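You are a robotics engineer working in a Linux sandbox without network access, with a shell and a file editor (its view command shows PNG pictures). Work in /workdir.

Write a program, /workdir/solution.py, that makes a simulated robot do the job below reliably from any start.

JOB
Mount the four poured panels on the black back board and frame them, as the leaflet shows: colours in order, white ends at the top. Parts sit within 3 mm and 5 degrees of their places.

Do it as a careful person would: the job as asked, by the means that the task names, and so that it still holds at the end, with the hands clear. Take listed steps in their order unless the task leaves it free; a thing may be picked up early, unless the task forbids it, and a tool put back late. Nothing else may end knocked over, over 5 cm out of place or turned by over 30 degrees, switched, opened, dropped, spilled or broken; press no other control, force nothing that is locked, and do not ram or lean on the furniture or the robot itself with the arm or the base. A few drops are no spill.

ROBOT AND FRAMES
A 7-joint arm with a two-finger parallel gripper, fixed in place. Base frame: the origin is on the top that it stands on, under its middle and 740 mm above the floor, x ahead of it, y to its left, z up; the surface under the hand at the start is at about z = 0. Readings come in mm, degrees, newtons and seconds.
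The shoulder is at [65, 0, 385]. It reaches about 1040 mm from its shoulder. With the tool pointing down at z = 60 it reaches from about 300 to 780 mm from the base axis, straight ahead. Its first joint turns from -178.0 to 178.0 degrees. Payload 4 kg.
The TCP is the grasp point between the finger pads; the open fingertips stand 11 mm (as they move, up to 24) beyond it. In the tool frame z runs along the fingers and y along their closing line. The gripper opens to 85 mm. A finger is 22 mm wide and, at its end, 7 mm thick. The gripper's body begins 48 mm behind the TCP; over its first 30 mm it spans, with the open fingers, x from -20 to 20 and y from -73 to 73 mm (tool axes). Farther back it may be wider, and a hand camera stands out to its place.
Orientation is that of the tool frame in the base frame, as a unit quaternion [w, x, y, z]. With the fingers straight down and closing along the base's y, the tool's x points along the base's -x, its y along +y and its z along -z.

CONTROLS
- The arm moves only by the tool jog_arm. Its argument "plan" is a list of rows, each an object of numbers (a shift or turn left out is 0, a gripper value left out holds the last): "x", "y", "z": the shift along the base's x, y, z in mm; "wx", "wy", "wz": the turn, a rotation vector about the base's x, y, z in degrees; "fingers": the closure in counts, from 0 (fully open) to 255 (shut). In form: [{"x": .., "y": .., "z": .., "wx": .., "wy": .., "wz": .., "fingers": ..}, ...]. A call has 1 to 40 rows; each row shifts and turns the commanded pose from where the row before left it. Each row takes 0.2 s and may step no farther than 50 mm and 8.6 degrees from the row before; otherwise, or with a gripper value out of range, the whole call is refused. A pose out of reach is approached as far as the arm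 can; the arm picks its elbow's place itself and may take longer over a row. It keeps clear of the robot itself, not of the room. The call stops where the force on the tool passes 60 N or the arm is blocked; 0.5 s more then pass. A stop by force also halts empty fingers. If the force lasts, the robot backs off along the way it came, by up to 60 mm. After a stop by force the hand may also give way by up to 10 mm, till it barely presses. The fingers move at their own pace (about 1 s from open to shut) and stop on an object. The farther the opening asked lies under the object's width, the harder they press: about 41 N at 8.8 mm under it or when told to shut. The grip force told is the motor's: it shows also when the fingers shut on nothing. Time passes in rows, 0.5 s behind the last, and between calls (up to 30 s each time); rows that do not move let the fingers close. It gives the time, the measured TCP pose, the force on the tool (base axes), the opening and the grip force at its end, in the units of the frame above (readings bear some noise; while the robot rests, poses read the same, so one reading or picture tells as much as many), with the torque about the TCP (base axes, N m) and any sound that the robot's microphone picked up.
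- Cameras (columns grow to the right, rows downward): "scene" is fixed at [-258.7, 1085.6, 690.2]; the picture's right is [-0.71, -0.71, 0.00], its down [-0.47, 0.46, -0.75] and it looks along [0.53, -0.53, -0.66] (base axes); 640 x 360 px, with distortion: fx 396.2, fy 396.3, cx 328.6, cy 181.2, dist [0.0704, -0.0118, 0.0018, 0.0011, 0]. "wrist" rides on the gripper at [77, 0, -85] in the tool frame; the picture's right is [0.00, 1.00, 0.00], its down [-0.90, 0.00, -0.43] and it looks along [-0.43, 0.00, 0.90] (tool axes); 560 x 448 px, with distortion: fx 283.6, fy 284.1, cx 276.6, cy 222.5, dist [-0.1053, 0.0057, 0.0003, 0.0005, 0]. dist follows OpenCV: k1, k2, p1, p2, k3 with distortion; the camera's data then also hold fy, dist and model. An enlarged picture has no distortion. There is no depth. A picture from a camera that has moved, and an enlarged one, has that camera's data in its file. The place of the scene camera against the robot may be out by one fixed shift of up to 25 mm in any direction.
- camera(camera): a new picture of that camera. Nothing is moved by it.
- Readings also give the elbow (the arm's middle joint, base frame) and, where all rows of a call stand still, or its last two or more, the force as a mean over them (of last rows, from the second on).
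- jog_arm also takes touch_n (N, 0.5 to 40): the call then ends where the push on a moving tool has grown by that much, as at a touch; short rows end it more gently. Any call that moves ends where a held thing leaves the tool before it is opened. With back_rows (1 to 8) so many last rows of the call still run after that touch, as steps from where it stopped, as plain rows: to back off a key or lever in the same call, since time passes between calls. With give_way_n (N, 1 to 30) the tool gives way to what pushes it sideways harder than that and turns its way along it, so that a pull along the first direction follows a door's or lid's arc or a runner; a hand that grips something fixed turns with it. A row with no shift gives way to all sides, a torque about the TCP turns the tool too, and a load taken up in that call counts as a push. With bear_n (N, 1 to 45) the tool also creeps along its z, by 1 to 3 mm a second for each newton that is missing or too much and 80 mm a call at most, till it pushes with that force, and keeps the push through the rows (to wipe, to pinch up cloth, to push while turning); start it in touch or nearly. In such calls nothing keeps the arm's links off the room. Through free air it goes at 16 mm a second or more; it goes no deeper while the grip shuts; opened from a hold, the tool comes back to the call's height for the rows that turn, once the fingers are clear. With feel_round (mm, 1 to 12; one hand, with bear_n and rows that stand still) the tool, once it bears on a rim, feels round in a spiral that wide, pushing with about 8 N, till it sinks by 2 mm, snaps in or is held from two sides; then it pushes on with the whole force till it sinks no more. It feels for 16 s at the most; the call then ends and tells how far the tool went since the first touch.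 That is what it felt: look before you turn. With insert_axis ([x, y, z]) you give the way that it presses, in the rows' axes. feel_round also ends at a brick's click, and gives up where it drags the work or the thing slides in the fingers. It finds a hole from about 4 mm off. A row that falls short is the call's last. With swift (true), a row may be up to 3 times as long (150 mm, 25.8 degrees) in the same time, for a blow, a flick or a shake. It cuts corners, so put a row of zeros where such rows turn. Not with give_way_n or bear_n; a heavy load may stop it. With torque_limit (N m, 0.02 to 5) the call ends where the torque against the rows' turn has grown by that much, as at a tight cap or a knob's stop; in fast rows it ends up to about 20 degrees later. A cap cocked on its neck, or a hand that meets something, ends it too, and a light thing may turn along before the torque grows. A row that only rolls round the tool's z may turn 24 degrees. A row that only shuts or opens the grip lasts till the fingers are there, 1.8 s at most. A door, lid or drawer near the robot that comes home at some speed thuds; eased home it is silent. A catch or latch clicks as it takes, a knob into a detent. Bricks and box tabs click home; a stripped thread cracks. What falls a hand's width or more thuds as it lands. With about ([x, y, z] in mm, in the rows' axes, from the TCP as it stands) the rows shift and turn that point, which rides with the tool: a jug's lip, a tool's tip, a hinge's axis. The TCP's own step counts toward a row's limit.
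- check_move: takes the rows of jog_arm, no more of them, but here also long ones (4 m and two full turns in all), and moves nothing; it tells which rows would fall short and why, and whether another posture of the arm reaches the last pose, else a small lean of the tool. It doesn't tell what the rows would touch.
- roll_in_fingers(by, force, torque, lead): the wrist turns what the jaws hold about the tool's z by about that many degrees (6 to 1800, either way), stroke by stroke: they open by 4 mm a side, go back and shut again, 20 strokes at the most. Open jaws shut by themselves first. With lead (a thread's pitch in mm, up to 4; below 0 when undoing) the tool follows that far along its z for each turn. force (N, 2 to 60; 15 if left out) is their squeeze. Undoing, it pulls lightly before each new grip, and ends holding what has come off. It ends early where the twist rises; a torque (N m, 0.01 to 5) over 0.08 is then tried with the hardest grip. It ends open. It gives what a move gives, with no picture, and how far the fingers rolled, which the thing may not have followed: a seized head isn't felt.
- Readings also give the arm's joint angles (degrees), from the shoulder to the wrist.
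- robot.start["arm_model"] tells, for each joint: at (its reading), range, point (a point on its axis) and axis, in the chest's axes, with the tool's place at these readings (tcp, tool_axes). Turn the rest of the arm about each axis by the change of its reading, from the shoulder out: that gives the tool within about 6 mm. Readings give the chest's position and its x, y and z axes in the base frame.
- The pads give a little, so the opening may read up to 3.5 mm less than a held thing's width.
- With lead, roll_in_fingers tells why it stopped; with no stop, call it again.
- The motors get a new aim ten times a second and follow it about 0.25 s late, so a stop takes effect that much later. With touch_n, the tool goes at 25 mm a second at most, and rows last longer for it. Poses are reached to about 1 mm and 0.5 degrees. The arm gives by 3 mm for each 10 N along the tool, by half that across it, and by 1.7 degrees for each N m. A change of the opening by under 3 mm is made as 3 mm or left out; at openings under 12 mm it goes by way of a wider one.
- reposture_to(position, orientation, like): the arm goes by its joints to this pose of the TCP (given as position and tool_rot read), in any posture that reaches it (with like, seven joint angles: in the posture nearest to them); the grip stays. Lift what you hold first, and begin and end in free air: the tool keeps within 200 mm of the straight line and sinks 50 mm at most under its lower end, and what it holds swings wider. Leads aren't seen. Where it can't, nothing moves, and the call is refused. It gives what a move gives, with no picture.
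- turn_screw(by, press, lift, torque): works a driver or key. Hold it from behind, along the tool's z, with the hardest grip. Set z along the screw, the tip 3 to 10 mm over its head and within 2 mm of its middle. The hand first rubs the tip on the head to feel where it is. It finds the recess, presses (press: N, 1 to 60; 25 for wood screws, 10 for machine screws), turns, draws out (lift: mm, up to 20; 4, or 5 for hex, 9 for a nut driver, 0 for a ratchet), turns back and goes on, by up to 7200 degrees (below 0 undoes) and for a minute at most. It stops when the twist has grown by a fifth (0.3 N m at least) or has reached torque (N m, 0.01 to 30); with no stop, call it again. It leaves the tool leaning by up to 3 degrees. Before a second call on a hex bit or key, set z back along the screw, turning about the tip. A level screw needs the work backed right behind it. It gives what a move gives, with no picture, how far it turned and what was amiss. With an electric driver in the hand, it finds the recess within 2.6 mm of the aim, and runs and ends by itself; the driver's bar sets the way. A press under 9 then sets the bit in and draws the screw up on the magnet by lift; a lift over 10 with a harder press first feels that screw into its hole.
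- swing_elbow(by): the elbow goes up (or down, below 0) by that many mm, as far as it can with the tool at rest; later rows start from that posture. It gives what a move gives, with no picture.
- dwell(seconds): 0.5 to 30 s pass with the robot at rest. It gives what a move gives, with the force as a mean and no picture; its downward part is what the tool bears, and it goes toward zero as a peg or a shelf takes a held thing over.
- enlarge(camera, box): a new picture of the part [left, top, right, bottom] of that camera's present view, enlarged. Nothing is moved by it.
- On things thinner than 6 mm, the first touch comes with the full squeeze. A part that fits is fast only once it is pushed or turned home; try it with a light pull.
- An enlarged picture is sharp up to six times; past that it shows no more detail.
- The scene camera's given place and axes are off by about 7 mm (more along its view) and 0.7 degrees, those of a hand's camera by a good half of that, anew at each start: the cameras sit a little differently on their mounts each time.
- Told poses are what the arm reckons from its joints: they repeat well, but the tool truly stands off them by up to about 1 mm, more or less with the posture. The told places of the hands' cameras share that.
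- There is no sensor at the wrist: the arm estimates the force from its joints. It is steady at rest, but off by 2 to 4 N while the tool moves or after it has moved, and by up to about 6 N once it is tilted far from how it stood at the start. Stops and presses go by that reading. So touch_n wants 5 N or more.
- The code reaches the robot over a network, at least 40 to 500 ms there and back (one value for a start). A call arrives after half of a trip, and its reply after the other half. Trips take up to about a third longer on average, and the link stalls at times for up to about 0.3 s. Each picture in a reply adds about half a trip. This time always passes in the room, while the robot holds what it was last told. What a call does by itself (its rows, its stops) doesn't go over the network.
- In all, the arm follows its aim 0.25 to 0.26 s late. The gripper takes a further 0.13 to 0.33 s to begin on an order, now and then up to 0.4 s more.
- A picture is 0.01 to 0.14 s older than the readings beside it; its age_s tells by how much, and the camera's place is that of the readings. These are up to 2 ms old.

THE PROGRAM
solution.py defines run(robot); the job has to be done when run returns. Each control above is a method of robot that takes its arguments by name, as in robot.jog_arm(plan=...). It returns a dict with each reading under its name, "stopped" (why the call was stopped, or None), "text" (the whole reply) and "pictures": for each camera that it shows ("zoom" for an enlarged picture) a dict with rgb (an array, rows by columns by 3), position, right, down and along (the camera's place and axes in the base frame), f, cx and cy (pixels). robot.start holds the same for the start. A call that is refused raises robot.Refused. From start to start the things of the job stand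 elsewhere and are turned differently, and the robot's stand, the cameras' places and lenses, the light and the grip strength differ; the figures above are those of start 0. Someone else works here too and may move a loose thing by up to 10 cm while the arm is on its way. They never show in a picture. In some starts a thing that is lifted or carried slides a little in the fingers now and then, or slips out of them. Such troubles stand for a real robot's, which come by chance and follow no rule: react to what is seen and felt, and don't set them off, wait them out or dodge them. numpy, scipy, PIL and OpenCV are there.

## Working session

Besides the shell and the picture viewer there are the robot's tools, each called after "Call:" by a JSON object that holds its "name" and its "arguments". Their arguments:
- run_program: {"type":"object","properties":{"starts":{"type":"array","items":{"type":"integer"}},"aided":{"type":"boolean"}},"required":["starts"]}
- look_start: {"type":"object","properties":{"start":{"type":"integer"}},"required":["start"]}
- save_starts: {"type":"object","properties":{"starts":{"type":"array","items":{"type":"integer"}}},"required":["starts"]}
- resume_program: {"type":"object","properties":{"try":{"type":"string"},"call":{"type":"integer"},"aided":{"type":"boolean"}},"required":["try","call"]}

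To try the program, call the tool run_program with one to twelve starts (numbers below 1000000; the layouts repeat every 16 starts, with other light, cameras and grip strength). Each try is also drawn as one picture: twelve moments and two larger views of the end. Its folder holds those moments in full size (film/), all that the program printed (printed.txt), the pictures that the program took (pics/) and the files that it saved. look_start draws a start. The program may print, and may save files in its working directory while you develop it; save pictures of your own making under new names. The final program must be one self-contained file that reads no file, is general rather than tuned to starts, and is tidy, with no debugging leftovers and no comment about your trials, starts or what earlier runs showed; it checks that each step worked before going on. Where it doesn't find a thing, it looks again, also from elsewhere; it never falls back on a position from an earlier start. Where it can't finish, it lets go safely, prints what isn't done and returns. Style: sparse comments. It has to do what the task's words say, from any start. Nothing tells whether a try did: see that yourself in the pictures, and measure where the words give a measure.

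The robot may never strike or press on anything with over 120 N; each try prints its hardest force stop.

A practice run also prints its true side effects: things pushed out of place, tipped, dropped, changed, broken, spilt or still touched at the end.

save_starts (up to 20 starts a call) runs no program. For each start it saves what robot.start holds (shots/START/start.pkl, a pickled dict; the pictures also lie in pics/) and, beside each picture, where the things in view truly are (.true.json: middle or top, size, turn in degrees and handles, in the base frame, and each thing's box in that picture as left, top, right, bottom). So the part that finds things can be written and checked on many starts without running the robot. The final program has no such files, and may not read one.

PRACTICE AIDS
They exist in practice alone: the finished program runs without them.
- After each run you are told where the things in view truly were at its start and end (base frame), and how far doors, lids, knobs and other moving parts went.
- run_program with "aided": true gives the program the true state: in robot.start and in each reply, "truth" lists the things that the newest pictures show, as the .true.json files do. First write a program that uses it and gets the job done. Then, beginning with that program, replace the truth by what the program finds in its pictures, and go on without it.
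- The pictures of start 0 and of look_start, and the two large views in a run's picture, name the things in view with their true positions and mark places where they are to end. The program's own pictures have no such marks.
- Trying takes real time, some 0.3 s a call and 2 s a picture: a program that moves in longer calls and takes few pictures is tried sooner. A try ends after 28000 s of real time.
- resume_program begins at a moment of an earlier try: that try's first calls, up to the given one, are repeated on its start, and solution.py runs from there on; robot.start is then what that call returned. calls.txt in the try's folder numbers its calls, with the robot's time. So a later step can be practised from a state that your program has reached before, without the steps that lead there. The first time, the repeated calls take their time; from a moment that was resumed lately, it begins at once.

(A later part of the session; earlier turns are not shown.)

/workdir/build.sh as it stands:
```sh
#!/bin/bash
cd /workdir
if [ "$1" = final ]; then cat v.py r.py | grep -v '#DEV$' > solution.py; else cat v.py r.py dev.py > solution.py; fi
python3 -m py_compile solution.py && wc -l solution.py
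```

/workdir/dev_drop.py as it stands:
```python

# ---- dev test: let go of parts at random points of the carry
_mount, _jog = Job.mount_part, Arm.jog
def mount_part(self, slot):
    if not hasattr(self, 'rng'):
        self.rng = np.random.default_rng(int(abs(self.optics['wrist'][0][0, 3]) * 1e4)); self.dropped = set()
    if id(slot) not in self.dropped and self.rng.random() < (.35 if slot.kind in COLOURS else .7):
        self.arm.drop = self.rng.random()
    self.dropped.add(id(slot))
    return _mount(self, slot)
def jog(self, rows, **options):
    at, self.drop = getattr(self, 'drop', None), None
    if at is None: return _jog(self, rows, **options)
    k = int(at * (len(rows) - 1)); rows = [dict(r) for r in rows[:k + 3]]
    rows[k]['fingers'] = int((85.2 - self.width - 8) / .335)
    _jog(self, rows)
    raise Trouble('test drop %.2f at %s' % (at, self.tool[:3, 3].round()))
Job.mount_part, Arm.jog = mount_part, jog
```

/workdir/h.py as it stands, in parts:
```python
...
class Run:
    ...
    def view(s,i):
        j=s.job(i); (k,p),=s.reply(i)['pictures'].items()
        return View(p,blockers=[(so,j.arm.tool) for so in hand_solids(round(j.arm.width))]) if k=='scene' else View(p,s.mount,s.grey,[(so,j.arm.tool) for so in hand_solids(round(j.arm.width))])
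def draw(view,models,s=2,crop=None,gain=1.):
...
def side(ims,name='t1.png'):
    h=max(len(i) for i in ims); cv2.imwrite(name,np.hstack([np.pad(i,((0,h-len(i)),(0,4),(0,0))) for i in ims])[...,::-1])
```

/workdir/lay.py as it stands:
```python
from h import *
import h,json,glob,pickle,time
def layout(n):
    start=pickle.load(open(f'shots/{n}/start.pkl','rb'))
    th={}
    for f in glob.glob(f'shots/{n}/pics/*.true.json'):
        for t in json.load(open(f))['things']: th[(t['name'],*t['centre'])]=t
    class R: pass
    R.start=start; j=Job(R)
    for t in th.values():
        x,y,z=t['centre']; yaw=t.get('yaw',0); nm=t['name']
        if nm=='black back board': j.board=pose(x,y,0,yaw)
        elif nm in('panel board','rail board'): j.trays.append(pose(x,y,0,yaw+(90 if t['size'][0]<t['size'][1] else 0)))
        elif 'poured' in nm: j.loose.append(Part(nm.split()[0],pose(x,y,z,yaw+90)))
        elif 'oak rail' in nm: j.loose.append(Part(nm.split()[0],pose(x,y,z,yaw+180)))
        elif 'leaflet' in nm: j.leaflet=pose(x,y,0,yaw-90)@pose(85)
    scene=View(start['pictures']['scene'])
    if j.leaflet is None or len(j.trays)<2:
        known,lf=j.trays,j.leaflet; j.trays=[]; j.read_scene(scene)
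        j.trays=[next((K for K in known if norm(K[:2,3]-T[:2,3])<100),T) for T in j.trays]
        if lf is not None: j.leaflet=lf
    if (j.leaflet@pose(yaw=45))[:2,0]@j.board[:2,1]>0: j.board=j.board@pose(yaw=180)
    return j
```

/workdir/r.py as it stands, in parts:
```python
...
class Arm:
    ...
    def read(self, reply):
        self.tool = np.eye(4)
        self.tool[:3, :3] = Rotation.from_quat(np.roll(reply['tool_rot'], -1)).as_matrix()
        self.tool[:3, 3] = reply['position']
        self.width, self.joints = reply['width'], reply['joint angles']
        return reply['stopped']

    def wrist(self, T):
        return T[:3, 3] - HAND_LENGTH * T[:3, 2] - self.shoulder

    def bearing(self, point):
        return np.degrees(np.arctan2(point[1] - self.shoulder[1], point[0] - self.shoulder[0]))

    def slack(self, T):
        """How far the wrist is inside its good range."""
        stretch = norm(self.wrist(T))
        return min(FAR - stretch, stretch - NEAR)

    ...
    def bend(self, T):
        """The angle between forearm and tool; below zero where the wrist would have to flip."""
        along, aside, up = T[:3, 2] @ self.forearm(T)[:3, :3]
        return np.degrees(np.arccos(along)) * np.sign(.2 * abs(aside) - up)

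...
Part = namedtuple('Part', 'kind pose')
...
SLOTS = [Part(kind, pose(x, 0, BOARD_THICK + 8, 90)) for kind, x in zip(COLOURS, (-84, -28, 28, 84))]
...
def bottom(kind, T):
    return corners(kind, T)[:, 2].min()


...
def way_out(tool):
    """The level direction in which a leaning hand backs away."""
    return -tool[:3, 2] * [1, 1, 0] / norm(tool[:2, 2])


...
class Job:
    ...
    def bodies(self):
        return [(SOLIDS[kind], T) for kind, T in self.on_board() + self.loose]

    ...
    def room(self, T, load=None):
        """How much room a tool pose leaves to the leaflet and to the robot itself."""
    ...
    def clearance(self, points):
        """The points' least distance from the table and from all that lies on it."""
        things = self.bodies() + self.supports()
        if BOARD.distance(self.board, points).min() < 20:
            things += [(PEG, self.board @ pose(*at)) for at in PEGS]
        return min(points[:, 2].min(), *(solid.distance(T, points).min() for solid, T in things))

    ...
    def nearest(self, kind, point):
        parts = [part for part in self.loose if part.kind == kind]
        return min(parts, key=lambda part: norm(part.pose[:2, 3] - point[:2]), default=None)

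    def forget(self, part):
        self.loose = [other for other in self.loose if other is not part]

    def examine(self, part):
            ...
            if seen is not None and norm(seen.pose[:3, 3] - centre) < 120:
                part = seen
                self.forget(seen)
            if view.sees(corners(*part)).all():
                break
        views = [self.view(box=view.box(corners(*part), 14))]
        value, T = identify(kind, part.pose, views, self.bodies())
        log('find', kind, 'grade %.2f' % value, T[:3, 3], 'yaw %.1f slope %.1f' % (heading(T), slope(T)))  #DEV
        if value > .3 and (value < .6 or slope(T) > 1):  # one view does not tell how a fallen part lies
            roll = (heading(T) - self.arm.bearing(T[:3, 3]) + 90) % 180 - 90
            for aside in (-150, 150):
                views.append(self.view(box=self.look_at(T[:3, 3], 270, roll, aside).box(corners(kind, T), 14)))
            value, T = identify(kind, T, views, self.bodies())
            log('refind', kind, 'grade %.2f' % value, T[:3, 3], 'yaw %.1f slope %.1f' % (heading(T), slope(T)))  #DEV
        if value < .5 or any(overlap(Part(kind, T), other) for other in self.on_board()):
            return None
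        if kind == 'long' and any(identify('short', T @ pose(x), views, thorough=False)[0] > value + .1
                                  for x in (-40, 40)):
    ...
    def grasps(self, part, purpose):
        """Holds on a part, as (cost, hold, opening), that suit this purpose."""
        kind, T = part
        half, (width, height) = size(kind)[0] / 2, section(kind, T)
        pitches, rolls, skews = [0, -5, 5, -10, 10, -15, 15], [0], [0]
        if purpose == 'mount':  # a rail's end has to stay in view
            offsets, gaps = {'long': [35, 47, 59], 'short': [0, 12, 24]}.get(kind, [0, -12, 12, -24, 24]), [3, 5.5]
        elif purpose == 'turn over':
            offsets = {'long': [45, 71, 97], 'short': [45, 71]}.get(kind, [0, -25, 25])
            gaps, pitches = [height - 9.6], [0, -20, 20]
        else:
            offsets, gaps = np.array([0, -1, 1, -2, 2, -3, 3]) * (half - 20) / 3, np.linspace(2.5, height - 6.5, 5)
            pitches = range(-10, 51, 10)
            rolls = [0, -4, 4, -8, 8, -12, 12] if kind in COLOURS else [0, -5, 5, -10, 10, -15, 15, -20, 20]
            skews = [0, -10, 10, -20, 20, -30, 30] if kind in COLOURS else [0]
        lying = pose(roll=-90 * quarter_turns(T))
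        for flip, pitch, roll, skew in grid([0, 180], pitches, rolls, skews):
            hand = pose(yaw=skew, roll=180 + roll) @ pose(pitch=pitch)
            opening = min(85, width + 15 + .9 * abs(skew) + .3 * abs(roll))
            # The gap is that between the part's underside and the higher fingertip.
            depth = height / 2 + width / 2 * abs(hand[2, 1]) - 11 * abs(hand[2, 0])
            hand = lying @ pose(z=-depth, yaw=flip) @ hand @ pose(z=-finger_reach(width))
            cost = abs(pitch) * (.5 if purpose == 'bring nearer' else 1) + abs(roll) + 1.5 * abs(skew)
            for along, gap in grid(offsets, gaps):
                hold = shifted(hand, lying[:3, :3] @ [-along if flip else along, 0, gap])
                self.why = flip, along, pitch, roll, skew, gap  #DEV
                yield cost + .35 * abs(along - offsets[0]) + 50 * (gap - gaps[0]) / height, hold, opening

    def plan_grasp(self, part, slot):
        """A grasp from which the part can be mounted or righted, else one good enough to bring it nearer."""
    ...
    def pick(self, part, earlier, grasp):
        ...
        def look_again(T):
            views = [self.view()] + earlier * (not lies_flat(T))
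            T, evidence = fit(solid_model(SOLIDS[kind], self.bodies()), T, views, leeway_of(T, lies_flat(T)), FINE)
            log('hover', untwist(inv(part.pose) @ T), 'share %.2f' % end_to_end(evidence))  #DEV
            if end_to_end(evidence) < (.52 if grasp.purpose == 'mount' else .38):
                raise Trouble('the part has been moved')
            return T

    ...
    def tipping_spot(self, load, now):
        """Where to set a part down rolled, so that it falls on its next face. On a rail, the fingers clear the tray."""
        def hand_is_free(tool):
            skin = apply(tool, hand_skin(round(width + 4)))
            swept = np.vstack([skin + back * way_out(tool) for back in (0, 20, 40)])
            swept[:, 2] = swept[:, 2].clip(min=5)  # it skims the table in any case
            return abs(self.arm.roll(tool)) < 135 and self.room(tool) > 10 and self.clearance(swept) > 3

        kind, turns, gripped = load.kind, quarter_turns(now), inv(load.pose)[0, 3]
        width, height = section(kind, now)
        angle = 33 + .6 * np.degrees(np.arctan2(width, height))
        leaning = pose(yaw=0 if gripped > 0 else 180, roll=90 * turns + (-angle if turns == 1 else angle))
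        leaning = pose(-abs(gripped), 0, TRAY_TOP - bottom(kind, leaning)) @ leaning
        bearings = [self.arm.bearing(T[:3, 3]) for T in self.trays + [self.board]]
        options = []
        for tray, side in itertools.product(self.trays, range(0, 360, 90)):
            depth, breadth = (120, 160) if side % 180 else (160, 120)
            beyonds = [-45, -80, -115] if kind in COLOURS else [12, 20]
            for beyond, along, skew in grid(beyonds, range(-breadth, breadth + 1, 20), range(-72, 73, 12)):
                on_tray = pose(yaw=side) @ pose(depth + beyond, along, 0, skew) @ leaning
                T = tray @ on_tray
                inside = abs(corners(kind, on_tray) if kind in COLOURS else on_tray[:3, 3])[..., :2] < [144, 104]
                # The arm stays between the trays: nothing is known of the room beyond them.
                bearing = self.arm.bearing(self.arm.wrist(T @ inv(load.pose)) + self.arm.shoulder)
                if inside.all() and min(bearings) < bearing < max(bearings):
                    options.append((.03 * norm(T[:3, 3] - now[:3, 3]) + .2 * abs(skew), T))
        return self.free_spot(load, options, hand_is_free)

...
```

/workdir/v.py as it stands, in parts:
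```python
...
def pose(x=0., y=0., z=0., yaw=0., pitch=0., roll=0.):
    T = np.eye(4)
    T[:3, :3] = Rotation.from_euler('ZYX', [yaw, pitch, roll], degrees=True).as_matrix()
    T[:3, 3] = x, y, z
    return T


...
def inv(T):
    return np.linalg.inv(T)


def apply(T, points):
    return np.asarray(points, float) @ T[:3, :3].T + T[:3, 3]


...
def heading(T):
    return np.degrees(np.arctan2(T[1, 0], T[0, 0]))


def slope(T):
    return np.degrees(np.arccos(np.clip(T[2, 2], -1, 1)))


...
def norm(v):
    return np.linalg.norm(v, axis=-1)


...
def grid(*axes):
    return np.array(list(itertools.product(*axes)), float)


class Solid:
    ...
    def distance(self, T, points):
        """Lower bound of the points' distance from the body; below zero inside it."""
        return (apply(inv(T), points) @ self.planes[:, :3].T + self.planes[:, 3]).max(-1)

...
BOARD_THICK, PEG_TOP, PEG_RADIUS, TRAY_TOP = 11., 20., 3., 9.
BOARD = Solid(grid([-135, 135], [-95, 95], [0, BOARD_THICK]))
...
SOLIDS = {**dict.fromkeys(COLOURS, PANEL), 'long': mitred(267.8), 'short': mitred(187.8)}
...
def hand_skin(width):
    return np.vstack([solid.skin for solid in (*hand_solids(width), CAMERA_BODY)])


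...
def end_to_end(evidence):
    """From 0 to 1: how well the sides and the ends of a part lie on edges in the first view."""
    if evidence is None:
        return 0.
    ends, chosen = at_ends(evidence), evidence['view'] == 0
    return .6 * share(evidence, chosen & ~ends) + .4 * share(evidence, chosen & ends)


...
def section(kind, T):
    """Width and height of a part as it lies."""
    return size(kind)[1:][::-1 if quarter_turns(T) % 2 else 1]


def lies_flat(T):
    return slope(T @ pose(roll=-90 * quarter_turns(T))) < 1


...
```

```bash
cd /workdir; awk '/test drop/{n++} n>=1' runs/023_start68/log.txt | grep -n '' | sed -n '1,400p' | grep -v 'camera\|enlarge\|travel room\|leaflet' | cut -c1-190 | awk '/===== pink/{p=1} p' | head -70
```

```text
256:===== pink
258:   #180 jog 8  t 225.50 [506.0, 563.3, 199.6] F [-0.9, -0.7, 0.5] w 85.20 0.10 J [51, 59, 1, 47, -2, 63, 1] Ez 596  
260:stock ((pink, 0.89, [544. 612.  17.]), (pink, 0.46, [575. 595.  17.]), (gold, 0.79, [409. 505.  17.]), (gold, 0.47, [375. 523.  16.]))
262:find pink grade 0.87 [543.77 611.    17.24] yaw 150.9 slope 0.0
265:grasp bring nearer (180.00, 0.00, 30.00, 0.00, 30.00, 2.50) opening 83.50 cost 63 slack 12 roll -62 margin 12
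267:   #184 jog 10  t 230.90 [532.3, 610.9, 122.4] F [-1.6, 1.9, -0.9] w 85.20 0.00 J [71, 73, 30, 43, -2, 52, -63] Ez 503  
268:   #185 jog 1  t 231.70 [532.5, 610.7, 122.2] F [-1.8, 1.9, -0.7] w 85.20 0.00 J [71, 73, 30, 43, -2, 52, -63] Ez 505  
270:hover [ 1.51 -0.39  0.6   0.    0.    0.29] share 0.93
271:   #187 jog 4  t 233.30 [530.7, 611.7, 61.5] F [-1.7, 0.3, -1.4] w 85.20 0.00 J [71, 78, 30, 43, -2, 47, -65] Ez 467  
273:hover [ 1.34 -0.22  1.08  0.    0.02  0.38] share 0.92
274:   #189 jog 6 {'touch_n': 8} t 235.20 [531.9, 611.5, 38.3] F [-1.2, 2.0, -0.1] w 85.20 0.10 J [71, 81, 30, 40, -2, 47, -66] Ez 447  
275:at grasp [ 0.65  0.1  -0.19 -0.42 -0.02 -0.1 ]
277:hover [ 1.43 -0.01  1.12  0.    0.04  0.46] share 0.91
278:   #191 jog 1  t 237.60 [532.2, 613.3, 43.8] F [-2.6, -0.1, 4.6] w 44.40 32.20 J [71, 80, 29, 40, -2, 47, -66] Ez 452  
279:   #192 jog 5  t 239.10 [531.5, 611.4, 69.3] F [-1.7, 0.1, -2.9] w 43.90 30.60 J [71, 77, 29, 42, -2, 48, -65] Ez 472  
281:hold 0.51 steady 0.37 sunk 0.29 SLID [ 35.77  -2.57   6.5    0.64 -18.77  -6.04]
282:spot cost 16 [438.72 573.52  17.  ] 160.79 bend 62 roll -88 wrist [229.33 621.34 247.57]
284:   #194 jog 6  t 241.90 [455.2, 568.3, 78.7] F [-2.0, 0.4, -1.6] w 43.90 30.60 J [92, 82, 47, 56, 2, 51, -95] Ez 437  
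286:hold 0.69 steady 0.64 sunk 0.54 kept 0.61  [ 0. -0.  0.  0. -0. -0.]
287:   #196 jog 3  t 243.20 [455.1, 567.2, 61.1] F [-3.0, 2.0, -2.8] w 43.90 30.10 J [92, 83, 47, 55, 1, 50, -96] Ez 425  
288:   #197 jog 16 {'touch_n': 6} t 246.10 [455.2, 567.8, 43.4] F [-2.3, 0.6, 1.0] w 43.20 28.10 J [92, 85, 47, 54, 1, 50, -97] Ez 410 stopped in row 12: the force on the tool changed by as 
289:   #198 jog 1  t 247.20 [455.1, 567.8, 43.2] F [-2.3, 0.5, 0.0] w 56.90 0.00 J [92, 85, 47, 54, 1, 50, -97] Ez 410  
290:   #199 jog 3  t 248.40 [455.0, 567.6, 110.8] F [-2.2, -1.2, -2.8] w 56.90 0.10 J [93, 78, 47, 58, 2, 51, -94] Ez 462  
291:   #200 jog 1  t 249.70 [455.0, 567.5, 110.5] F [-2.1, -0.9, -2.8] w 84.80 0.00 J [93, 78, 47, 58, 2, 51, -94] Ez 462  
293:   #201 jog 16  t 253.50 [422.1, 549.2, 208.0] F [0.1, 0.4, 0.8] w 84.80 0.10 J [54, 58, -6, 48, 5, 73, -2] Ez 606  
295:stock ((pink, 0.82, [474. 561.  17.]), (pink, 0.39, [507. 550.  17.]), (gold, 0.39, [384. 518.  17.]), (gold, 0.77, [409. 505.  17.]))
297:find pink grade 0.91 [474.58 560.83  16.52] yaw 159.6 slope 0.1
300:grasp mount (180.00, 0.00, 0.00, 0.00, 0.00, 3.00) opening 56.50 cost 4 slack 5 roll -74 margin 5
302:   #205 jog 11  t 258.30 [474.9, 560.7, 118.6] F [-1.1, 0.4, 0.5] w 84.80 0.00 J [55, 70, 8, 36, -8, 72, -71] Ez 522  
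303:   #206 jog 1  t 259.60 [474.3, 561.0, 119.2] F [-2.0, 0.1, 0.9] w 56.90 0.10 J [55, 70, 8, 36, -8, 72, -71] Ez 523  
305:hover [ 0.31 -0.4   0.93  0.    0.    0.08] share 0.87
306:   #208 jog 4  t 261.10 [474.3, 560.6, 59.4] F [-1.8, 0.6, -0.2] w 56.90 0.10 J [55, 74, 8, 38, -8, 66, -70] Ez 492  
308:hover [0.37 0.09 1.36 0.01 0.02 0.01] share 0.87
309:   #210 jog 6 {'touch_n': 8} t 263.00 [474.3, 561.2, 36.0] F [-2.2, -1.4, 1.4] w 56.90 0.10 J [55, 77, 8, 37, -8, 65, -70] Ez 476  
310:at grasp [-0.01 -0.37 -0.6   0.23 -0.22  0.3 ]
312:hover [0.3  0.05 1.4  0.01 0.07 0.01] share 0.82
313:   #212 jog 1  t 265.10 [474.3, 561.1, 36.1] F [-2.7, -1.2, 0.4] w 42.00 33.40 J [55, 77, 8, 37, -8, 65, -70] Ez 476  
314:   #213 jog 5  t 266.70 [474.3, 561.3, 67.2] F [-1.4, -1.0, 1.0] w 42.00 33.30 J [55, 74, 8, 38, -8, 67, -70] Ez 496  
316:hold 0.82 steady 0.82 sunk 0.84  [ 0.01  0.47  0.09 -0.    0.09  0.05]
318:   #215 jog 6  t 268.70 [493.9, 408.6, 67.3] F [-1.6, -1.2, 0.4] w 49.90 0.00 J [45, 60, 4, 72, -5, 47, -50] Ez 591  
319:TROUBLE test drop 0.34 at [494. 409.  67.]
320:   #216 jog 1  t 270.30 [493.8, 408.6, 67.8] F [-0.7, 0.3, 0.3] w 0.00 18.50 J [45, 60, 4, 72, -5, 47, -50] Ez 591  
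321:   #217 jog 1  t 271.10 [493.8, 408.6, 67.7] F [-1.0, 0.2, 0.3] w 0.00 18.00 J [45, 60, 4, 72, -5, 47, -50] Ez 591  
322:   #218 jog 1  t 272.20 [493.8, 408.6, 67.7] F [-0.8, 0.3, 0.3] w 13.90 0.10 J [45, 60, 4, 72, -5, 47, -50] Ez 591  
323:   #219 jog 3  t 273.40 [493.9, 408.9, 109.4] F [0.2, 0.3, 1.1] w 13.90 0.00 J [45, 56, 4, 72, -5, 51, -50] Ez 615  
324:   #220 jog 1  t 275.30 [493.9, 409.0, 109.2] F [0.0, 0.3, 0.9] w 85.20 0.00 J [45, 56, 4, 72, -5, 51, -50] Ez 615  
326:   #221 jog 8  t 277.60 [472.1, 387.3, 240.1] F [-3.2, 1.1, -0.2] w 85.20 0.00 J [38, 43, -9, 74, 6, 63, -5] Ez 692  
328:stock ((pink, 0.80, [484. 465.  30.]), (pink, 0.41, [518. 454.  26.]), (gold, 0.35, [359. 533.  17.]), (gold, 0.53, [410. 505.  18.]))
330:find pink grade 0.80 [483.92 464.41  30.09] yaw 162.3 slope 6.3
332:   #224 jog 9  t 282.90 [408.9, 331.5, 212.2] F [-1.7, 0.2, 0.0] w 85.20 0.20 J [47, 35, 6, 95, -4, 49, -57] Ez 728  
336:   #227 jog 8  t 285.50 [476.5, 592.3, 229.1] F [-1.2, -0.1, -1.5] w 85.20 0.10 J [57, 59, 7, 42, -5, 68, -70] Ez 596  
339:refind pink grade 0.61 [484.69 464.69  30.15] yaw 162.3 slope 11.7
342:grasp mount (180.00, 0.00, 0.00, 0.00, 0.00, 3.00) opening 56.50 cost 3 slack 60 roll -60 margin 60
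344:   #231 jog 6  t 290.40 [486.9, 456.9, 132.2] F [-2.6, 0.6, 0.6] w 85.20 0.00 J [41, 60, 0, 59, -12, 63, -53] Ez 591  
345:   #232 jog 1  t 291.70 [486.9, 457.2, 132.2] F [-2.6, 0.8, 0.6] w 55.90 0.10 J [41, 60, 0, 59, -12, 63, -53] Ez 591  
347:hover [-0.07  0.02 -0.09 -0.46  0.18  0.04] share 0.90
348:   #234 jog 4  t 293.20 [487.3, 460.9, 72.2] F [-1.9, 0.0, -1.2] w 55.90 0.00 J [41, 65, 0, 60, -12, 57, -51] Ez 559  
350:hover [-0.03  0.06 -0.05 -0.48  0.1   0.01] share 0.67
351:   #236 jog 7 {'touch_n': 8} t 295.30 [487.2, 463.4, 46.8] F [-2.5, -1.3, -0.3] w 55.90 0.10 J [41, 68, 0, 59, -13, 55, -52] Ez 541  
352:at grasp [-0.49 -0.74  0.6   0.12  0.08  0.09]
354:hover [-0.14  0.07 -0.09 -0.47  0.15  0.01] share 0.71
355:   #238 jog 1  t 297.20 [487.3, 463.4, 47.0] F [-2.4, -1.2, -0.1] w 42.00 33.10 J [41, 68, 0, 59, -13, 55, -52] Ez 541  
356:   #239 jog 5  t 298.80 [486.9, 462.9, 79.8] F [-2.4, -1.2, 1.9] w 42.00 33.40 J [41, 64, 0, 60, -13, 57, -52] Ez 563  
358:hold 0.74 steady 0.74 sunk 0.81 SLID [-1.45  0.33 -2.04 -0.   -0.   -0.26]
360:   #241 jog 7  t 300.60 [503.3, 321.0, 70.1] F [-2.2, -0.4, 1.9] w 6.50 1.30 J [36, 55, 2, 84, -4, 40, -38] Ez 620 stopped in row 6: the held thing left the tool; the commanded pose is n
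361:TROUBLE stopped in row 6: the held thing left the tool; the commanded pose is now the measured one
362:   #242 jog 1  t 301.40 [503.2, 321.0, 70.0] F [-2.4, -0.4, 1.7] w 0.00 25.60 J [36, 55, 2, 84, -3, 40, -38] Ez 621  
363:   #243 jog 1  t 302.10 [503.2, 321.0, 70.0] F [-2.2, -0.2, 1.8] w 0.00 24.20 J [36, 55, 2, 84, -3, 40, -38] Ez 621  
364:   #244 jog 1  t 303.30 [503.2, 321.0, 70.0] F [-2.2, -0.4, 1.8] w 13.90 0.20 J [36, 55, 2, 84, -3, 40, -38] Ez 621  
365:   #245 jog 3  t 304.40 [503.4, 321.1, 110.0] F [-0.9, -0.8, -1.1] w 13.90 0.00 J [36, 51, 2, 84, -3, 44, -38] Ez 645  
```

```bash
cd /workdir && awk '/#246 /{p=1} p' runs/023_start68/log.txt | grep -v 'travel room\|leaflet\|camera' | cut -c1-130 | head -48
```

```text
   #246 jog 1  t 306.40 [503.3, 321.0, 109.9] F [-1.1, -0.8, -1.3] w 85.20 0.10 J [36, 51, 2, 84, -3, 44, -38] Ez 645  
   #247 jog 7  t 308.40 [480.7, 303.2, 241.7] F [-0.9, 0.3, 0.2] w 85.20 0.10 J [30, 37, -9, 85, 6, 57, -4] Ez 719  
stock ((pink, 0.70, [485. 348.  17.]), (pink, 0.63, [539. 343.   8.]), (gold, 0.73, [410. 505.  18.]), (gold, 0.39, [403. 512.   8
   #249 enlarge (184, 64, 316, 209)
find pink grade 0.73 [481.81 347.27   8.61] yaw 174.9 slope 0.0
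TROUBLE no grasp reaches the part
   #251 jog 3  t 343.20 [459.3, 329.2, 199.0] F [-2.3, 0.3, 2.1] w 85.20 0.10 J [34, 40, -9, 88, 7, 51, -6] Ez 703  
stock ((pink, 0.70, [487. 345.   6.]), (pink, 0.63, [539. 341.   7.]), (gold, 0.74, [410. 505.  17.]), (gold, 0.32, [382. 521.  17
   #253 enlarge (209, 62, 360, 216)
find pink grade 0.71 [493.47 351.62  38.71] yaw 174.6 slope 3.2
   #254 jog 7  t 349.70 [448.3, 204.9, 220.2] F [-1.8, 0.3, -0.9] w 85.20 0.10 J [29, 30, 2, 103, -1, 46, -31] Ez 748  
   #256 enlarge (76, 62, 174, 225)
   #257 jog 9  t 352.40 [476.8, 504.0, 218.9] F [-0.1, -1.1, 1.1] w 85.20 0.10 J [51, 56, 3, 49, -2, 74, -54] Ez 615  
   #259 enlarge (382, 62, 480, 226)
refind pink grade 0.80 [495.14 348.73  25.25] yaw 174.9 slope 16.1
grasp mount (180.00, 0.00, 0.00, 0.00, 0.00, 3.00) opening 56.50 cost 2 slack 202 roll -36 margin 156
   #261 jog 7  t 356.80 [491.9, 321.0, 120.7] F [-2.0, -0.6, 1.3] w 85.20 0.10 J [21, 47, -11, 98, -10, 26, -24] Ez 671  
   #262 jog 1  t 358.10 [491.8, 321.3, 120.8] F [-2.1, -0.4, 1.5] w 57.10 0.10 J [21, 47, -11, 98, -10, 26, -24] Ez 671  
hover [ 0.    0.06 -0.05 -0.06 -0.01  0.01] share 0.66
   #264 jog 4  t 359.60 [495.0, 337.6, 64.4] F [-1.8, 0.3, 0.5] w 57.10 0.10 J [23, 54, -11, 95, -10, 21, -24] Ez 630  
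hover [ 0.06  0.07 -0.06  0.02 -0.04 -0.  ] share 0.43
TROUBLE the part has been moved
   #266 jog 3  t 360.90 [494.2, 337.7, 109.9] F [-1.5, 0.1, 0.0] w 57.10 0.00 J [23, 49, -10, 96, -11, 26, -25] Ez 661  
   #267 jog 1  t 362.30 [494.2, 337.7, 109.8] F [-1.5, 0.1, 0.0] w 85.20 0.10 J [23, 49, -10, 96, -11, 26, -25] Ez 661  
   #268 jog 9  t 364.70 [472.4, 330.4, 216.6] F [-1.5, -0.6, 0.9] w 85.20 0.10 J [32, 41, -11, 84, 9, 56, -6] Ez 703  
stock ((pink, 0.77, [495. 349.  25.]), (pink, 0.53, [537. 343.  17.]), (gold, 0.77, [410. 505.  17.]), (gold, 0.44, [404. 511.   9
   #270 enlarge (204, 63, 354, 217)
find pink grade 0.84 [495.23 348.54  25.45] yaw 174.9 slope 16.5
   #271 jog 7  t 371.10 [450.2, 201.9, 206.8] F [-1.8, -0.2, -0.7] w 85.20 0.00 J [27, 31, 0, 104, 0, 43, -32] Ez 743  
   #273 enlarge (74, 63, 173, 227)
   #274 jog 9  t 373.60 [477.4, 501.7, 205.7] F [-0.4, -1.3, -0.8] w 85.20 0.00 J [50, 57, 1, 51, -1, 71, -54] Ez 613  
   #276 enlarge (382, 62, 478, 227)
refind pink grade 0.81 [495.18 348.52  25.49] yaw 174.9 slope 16.1
grasp mount (180.00, 12.00, 0.00, 0.00, 0.00, 3.00) opening 56.50 cost 6 slack 192 roll -35 margin 167
   #278 jog 7  t 378.20 [505.1, 318.9, 121.8] F [-0.7, -1.5, 0.1] w 85.20 0.20 J [19, 48, -12, 96, -8, 27, -25] Ez 667  
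   #279 jog 1  t 379.60 [505.0, 319.2, 121.8] F [-1.0, -1.5, -0.1] w 57.10 0.00 J [19, 48, -12, 96, -8, 27, -25] Ez 666  
hover [ 0.01  0.03 -0.02 -0.05 -0.02 -0.02] share 0.74
   #281 jog 4  t 381.00 [506.2, 336.6, 64.0] F [-4.4, 0.5, 1.1] w 57.10 0.10 J [21, 55, -12, 94, -8, 22, -25] Ez 624  
hover [ 0.06  0.06 -0.04 -0.03 -0.06 -0.04] share 0.56
   #283 jog 6 {'touch_n': 8} t 382.90 [507.3, 341.8, 42.8] F [0.1, -1.5, 0.4] w 57.10 0.10 J [22, 58, -11, 92, -8, 21, -25] Ez 607
at grasp [ 0.7   0.53 -0.74 -0.22 -0.04 -0.25]
hover [ 0.    0.07 -0.08 -0.   -0.08 -0.06] share 0.45
TROUBLE the part has been moved
   #285 jog 3  t 384.20 [507.0, 341.5, 109.9] F [-1.3, -1.0, 0.0] w 57.10 0.00 J [23, 50, -11, 93, -9, 28, -27] Ez 654  
   #286 jog 1  t 385.60 [507.0, 341.5, 109.8] F [-1.4, -0.8, 0.1] w 85.20 0.00 J [23, 50, -11, 93, -9, 28, -27] Ez 654  
   #287 jog 9  t 387.90 [472.4, 330.6, 216.5] F [-2.2, 0.8, -1.0] w 85.20 0.00 J [30, 41, -13, 85, 10, 55, -8] Ez 704  
stock ((pink, 0.78, [495. 349.  25.]), (pink, 0.62, [539. 341.   8.]), (gold, 0.77, [410. 506.  17.]), (gold, 0.34, [376. 524.  17
   #289 enlarge (205, 65, 354, 219)
```

```bash
cd /workdir && grep -n 'TROUBLE\|^=====\|^find\|^refind\|^grasp\|^board\|^trays\|^holes' runs/023_start69/log.txt | cut -c1-150 | tail -42 | head -24; ls runs/023_start69 runs/023_start69/film; python3 - <<'E'
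from h import *
R=Run('023_start69')
idx=[i for i,c in enumerate(R.calls) if c[0]=='camera' and c[1]['camera']=='wrist']
print(idx[-6:])
side([draw(R.view(i),[],1) for i in idx[-3:-1]])
E
```

```text
515:holes (-0.00)
527:TROUBLE no grasp reaches the part
533:find long grade 0.72 [476.63 105.72  -0.79] yaw 178.5 slope 90.6
542:refind long grade 0.65 [479.81 106.32   8.75] yaw 178.0 slope 90.1
543:holes (-0.00)
544:holes (-0.00)
556:TROUBLE no grasp reaches the part
562:find long grade 0.73 [476.25 105.55  -0.48] yaw 178.4 slope 90.6
571:refind long grade 0.64 [479.74 106.38   8.76] yaw 178.0 slope 90.1
572:holes (-0.03)
573:holes (0.00)
585:TROUBLE no grasp reaches the part
591:find long grade 0.73 [479.65 106.38   7.89] yaw 178.0 slope 90.0
600:refind long grade 0.67 [479.86 106.34   8.92] yaw 178.0 slope 90.1
601:holes (-0.02)
602:holes (-0.01)
614:TROUBLE no grasp reaches the part
620:find long grade 0.72 [479.66 106.25   7.86] yaw 178.0 slope 90.0
629:refind long grade 0.67 [479.74 106.38   8.9 ] yaw 178.0 slope 90.1
630:holes (-0.02)
631:holes (-0.01)
643:TROUBLE no grasp reaches the part
649:find long grade 0.73 [479.5  106.22   7.98] yaw 178.0 slope 90.0
658:refind long grade 0.67 [479.71 106.28   8.69] yaw 178.0 slope 90.1
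runs/023_start69:
calls.txt
film
film.png
log.txt
pics
printed.txt
rec.pkl
solution.py

runs/023_start69/film:
00_0s.png
01_46s.png
02_77s.png
03_128s.png
04_190s.png
05_266s.png
06_385s.png
07_476s.png
08_562s.png
09_646s.png
10_694s.png
11_837s.png
[330, 333, 336, 340, 343, 346]
```

View /workdir/t1.png

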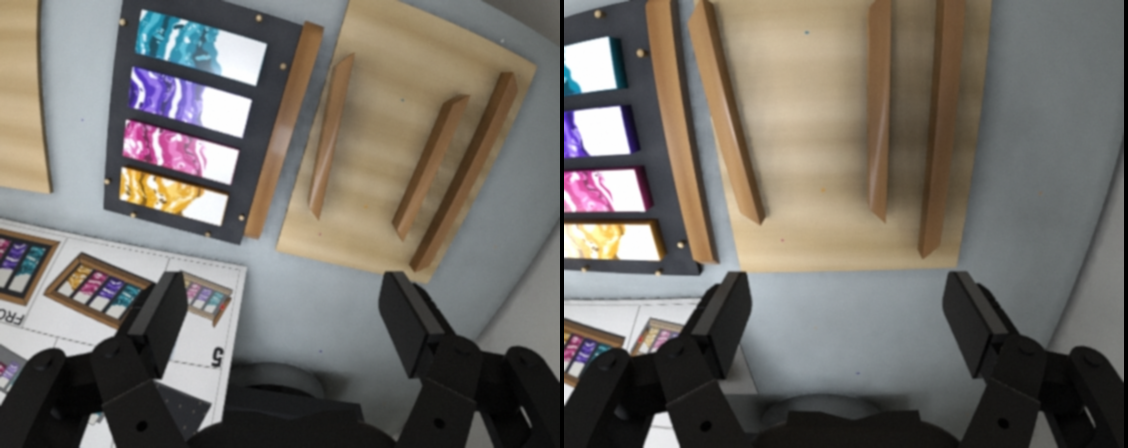

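```bash
cd /workdir && python3 - <<'E'
r=open('r.py').read()
def rep(s,a,b):
    assert s.count(a)==1,(s.count(a),a); return s.replace(a,b)
r=rep(r,'''        if value > .3 and (value < .6 or slope(T) > 1):  # one view does not tell how a fallen part lies
''','''        fallen = slope(T) > 1 or BOARD.distance(self.board, apply(T, SOLIDS[kind].skin)).min() < 0
        if value > .3 and (value < .6 or fallen):  # one view does not tell how a fallen part lies
''')
r=rep(r,'''            if end_to_end(evidence) < (.52 if grasp.purpose == 'mount' else .38):
''','''            if end_to_end(evidence) < enough:
''')
r=rep(r,'''        kind, T = part
        closing = ''','''        kind, T = part
        enough = .52 if grasp.purpose == 'mount' and lies_flat(T) else .38
        enough *= .8 ** sum(norm(failed[:3, 3] - (T @ grasp.hold)[:3, 3]) < 30 for failed in self.failed_grasps[:-1])
        closing = ''')
r=rep(r,'''            offsets, gaps = np.array([0, -1, 1, -2, 2, -3, 3]) * (half - 20) / 3, np.linspace(2.5, height - 6.5, 5)
''','''            offsets, gaps = np.array([0, -1, 1, -2, 2, -3, 3]) * (half - 20) / 3, np.linspace(2.5, height - 3.2, 7)
''')
open('r.py','w').write(r)
E
./build.sh; cat tv10.py; grep -n 'TROUBLE\|^=====\|^find\|^refind\|^grasp\|^board\|^trays' runs/023_start69/log.txt | cut -c1-150 | grep -A8 '===== long' | head -30
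```

```text
1622 solution.py
from lay import *
import io
class Got(Exception): pass
def sim(n,k,turns):
    h._LOG=buf=io.StringIO()
    j=layout(n)
    for slot in SLOTS[:k]:
        j.forget(j.nearest(slot.kind,j.arm.shoulder)); j.mounted.append(slot)
    slot=SLOTS[k]; p=j.nearest(slot.kind,j.arm.shoulder)
    if p is None: return '?'
    j.forget(p); kind=p.kind
    T=pose(*p.pose[:2,3],9+size(kind)[1]/2,heading(p.pose),0,90*turns); out=''
    def co(T): raise Got(T)
    j.carry_over=co
    for i in range(3):
        try: g=j.plan_grasp(Part(kind,T),slot)
        except Trouble: return out+'X'
        if g.purpose=='turn over':
            return out+'t%.0f'%j.tipping_spot(Part(kind,inv(g.hold)),T)[0]
        out+='n'
        j.arm.tool=T@g.hold; j.held=Part(kind,inv(g.hold)); j.arm.width=section(kind,T)[0]
        try: j.set_down()
        except Got as e: T=e.args[0]
        except Trouble: return out+'S'
        j.held=None
    return out+'F'
for n in eval(sys.argv[1]):
    t=time.time(); print(n,[sim(n,k,turns) for k in eval(sys.argv[2]) for turns in (1,3)],'%.0fs'%(time.time()-t),flush=True)
403:===== long
409:find long grade 0.74 [498.72 -17.9   19.95] yaw -0.1 slope 0.0
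414:grasp mount (0.00, 35.00, 0.00, 0.00, 0.00, 3.00) opening 30.80 cost 32 slack 201 roll 2 margin 201
429:TROUBLE stopped in row 5: the held thing left the tool; the commanded pose is now the measured one
440:find long grade 0.75 [498.95 -17.36  20.03] yaw 0.0 slope 0.0
445:grasp mount (0.00, 47.00, 5.00, 0.00, 0.00, 3.00) opening 30.80 cost 42 slack 184 roll 2 margin 184
464:TROUBLE test drop 0.94 at [426. 107.  69.]
475:find long grade 0.74 [476.48 106.04  -1.29] yaw 178.3 slope 90.5
484:refind long grade 0.62 [479.83 106.54   8.95] yaw 178.0 slope 90.1
```

```bash
cd /workdir && sed -i 's/j.read_scene(scene)/j.read_scenes([scene])/' lay.py && cat > tv11.py <<'E'
from lay import *
h._LOG=sys.stdout
j=layout(5)
for slot in SLOTS[:4]:
    j.forget(j.nearest(slot.kind,j.arm.shoulder)); j.mounted.append(slot)
j.forget(j.nearest('long',np.array([498,-17,0])))
t=time.time()
for roll in (90,-90):
  g=j.plan_grasp(Part('long',pose(479.8,106.4,8.8,178,0,roll)),SLOTS[4]); print(time.time()-t)
E
python3 tv11.py | grep -v '^spot\|^leaf\|^locate' | tail; export OMP_NUM_THREADS=1; (python3 tv10.py "[1,0,7,8]" "[4,5,6,7]" & python3 tv10.py "[9,13,2,14]" "[4,5,6,7]"; wait) | grep -v '^spot\|^leaf\|^locate\|^trays'
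```

```text
trays ([494. -52.], [492.2  534.39])
grasp bring nearer (180.00, 0.00, 0.00, 0.00, 0.00, 12.60) opening 37.00 cost 33 slack 160 roll -16 margin 138
7.76098108291626
grasp bring nearer (180.00, 0.00, 0.00, 0.00, 0.00, 12.60) opening 37.00 cost 33 slack 160 roll -16 margin 138
16.297698497772217
9 ['t19', 't15', 't27', 'nt10', 't7', 't17', 't7', 't20'] 42s
1 ['t24', 't23', 'nnnF', 'nnnF', 't6', 't36', 'nt17', 'nt17'] 168s
13 ['nnnF', 'nnnF', 'nnnF', 'nnnF', 't6', 't6', 't40', 'nt16'] 241s
0 ['t39', 't34', 'nt46', 'nt46', 't35', 't35', 'nt15', 'nt15'] 118s
2 ['t4', 't4', 't18', 't1', 't4', 't4', 't4', 't4'] 35s
7 ['t19', 't16', 't57', 'nt10', 't17', 't7', 'nt9', 't40'] 60s
8 ['t22', 't17', 't25', 'nt11', 't7', 't7', 't10', 't23'] 31s
14 ['t16', 't16', 't19', 't4', 't2', 't2', 't5', 't5'] 74s
```

```bash
cd /workdir && cat > tv12.py <<'E'
from lay import *
import os
h._LOG=open(os.devnull,'w')
def study(n,k,angle,turns=1):
    j=layout(n); self=j
    for slot in SLOTS[:k]:
        j.forget(j.nearest(slot.kind,j.arm.shoulder)); j.mounted.append(slot)
    kind=SLOTS[k].kind; p=j.nearest(kind,j.arm.shoulder); j.forget(p)
    now=pose(*p.pose[:2,3],17,heading(p.pose),0,90*turns); rows=[]
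    others=j.bodies()+[(BOARD,j.board)]
    bearings=[j.arm.bearing(T[:3,3]) for T in j.trays+[j.board]]
    for cost,hold,op in j.grasps(Part(kind,now),'turn over'):
        why=j.why
        load=Part(kind,inv(hold)); gripped=hold[0,3]; width,height=section(kind,now)
        leaning=pose(yaw=0 if gripped>0 else 180,roll=90*turns+(-angle if turns==1 else angle))
        leaning=pose(-abs(gripped),0,TRAY_TOP-bottom(kind,leaning))@leaning
        for (ti,tray),sd in itertools.product(enumerate(j.trays),range(0,360,90)):
            depth,breadth=(120,160) if sd%180 else (160,120)
            for beyond,along,skew in grid([12,20],range(-breadth,breadth+1,20),range(-72,73,12)):
                on=pose(yaw=sd)@pose(depth+beyond,along,0,skew)@leaning; T=tray@on
                if not (abs(on[:2,3])<[144,104]).all(): continue
                tool=T@hold; a=j.arm
                sl,be,ro=a.slack(tool),a.bend(tool),abs(a.roll(tool)); b=a.bearing(a.wrist(tool)+a.shoulder); out=max(min(bearings)-b,b-max(bearings))
                if sl<-15 or be<0 or ro>165 or out>25: continue
                rm=j.room(tool,load)
                if rm<0: continue
                sp=min(s.distance(U,apply(T,SOLIDS[kind].skin)).min() for s,U in others)
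                if sp<12: continue
                skin=apply(tool,hand_skin(round(width+4))); sw=np.vstack([skin+bk*way_out(tool) for bk in(0,20,40)]); low=sw[:,2].min(); sw[:,2]=sw[:,2].clip(min=5)
                cl=j.clearance(sw)
                if cl>3: rows.append((why[0],why[1],why[2],ti,sd,along,skew,sl,be,ro,out,rm,low))
    X=np.array(rows); print('layout',n,'slot',k,'angle',angle,len(X))
    if len(X):
        ok=np.c_[X[:,7]>-10,X[:,8]>10,X[:,9]<135,X[:,10]<0,X[:,11]>10]
        print(' all',ok.all(1).sum(),'only failing slack,bend,roll,bearing,room:',[int((~ok[:,i]&(ok.sum(1)==4)).sum()) for i in range(5)])
        Y=X[ok[:,[0,1,2,4]].all(1)]
        if len(Y): print(Y[np.argsort(Y[:,10])][:3].round())
for a in eval(sys.argv[1]): study(*a)
E
export OMP_NUM_THREADS=1; (python3 tv12.py "[(1,5,65.4),(1,5,60)]" > o1.txt & python3 tv12.py "[(13,4,65.4),(13,4,60)]" > o2.txt; wait); cat o1.txt o2.txt
```

```text
layout 1 slot 5 angle 65.4 53
 all 0 only failing slack,bend,roll,bearing,room: [0, 0, 15, 10, 5]
[[ 180.   71.   20.    1.  270.  160.   24.   -9.  120.   85.   12.  121.   -5.]
 [ 180.   97.   20.    1.  270.  160.   24.   -9.  120.   85.   12.  129.   -5.]
 [ 180.   97.   20.    1.    0. -120.  -60.    7.  115.   88.   14.  129.   -5.]]
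layout 1 slot 5 angle 60 111
 all 10 only failing slack,bend,roll,bearing,room: [0, 0, 32, 43, 6]
[[   0.   97.   20.    1.    0.  100.   12.   98.   89.  124.  -13.   22.    4.]
 [   0.   71.   20.    1.    0.  100.   12.   98.   89.  124.  -13.   19.    4.]
 [   0.   71.  -20.    1.   90. -160.  -48.   92.   89.  110.   -6.   19.    4.]]
layout 13 slot 4 angle 65.4 120
 all 0 only failing slack,bend,roll,bearing,room: [0, 0, 52, 29, 0]
[[180.  45.   0.   1. 270. 140.   0.  -4. 118.  79.  12. 105.  -2.]
 [180.  71.   0.   1. 270. 140.   0.  -4. 118.  79.  12. 104.  -2.]
 [180.  97.   0.   1. 270. 140.   0.  -4. 118.  79.  12. 103.  -2.]]
layout 13 slot 4 angle 60 171
 all 2 only failing slack,bend,roll,bearing,room: [6, 0, 74, 66, 0]
[[ 180.   97.   20.    1.  180. -100.  -12.   40.   70.   11.  -15.  198.    4.]
 [ 180.   71.   20.    1.  180. -100.  -12.   40.   70.   11.  -15.  220.    4.]
 [ 180.   71.    0.    1.  270.  120.    0.   -1.  114.   79.   12.  122.    4.]]
```

```bash
cd /workdir && sed -i 's/angle = 33 + .6 \* np.degrees(np.arctan2(width, height))/angle = 34 + .48 * np.degrees(np.arctan2(width, height))/' r.py && grep -n 'angle = 34' r.py && cat v.py r.py dev.py dev_drop.py > solution.py
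```

```text
697:        angle = 34 + .48 * np.degrees(np.arctan2(width, height))
```

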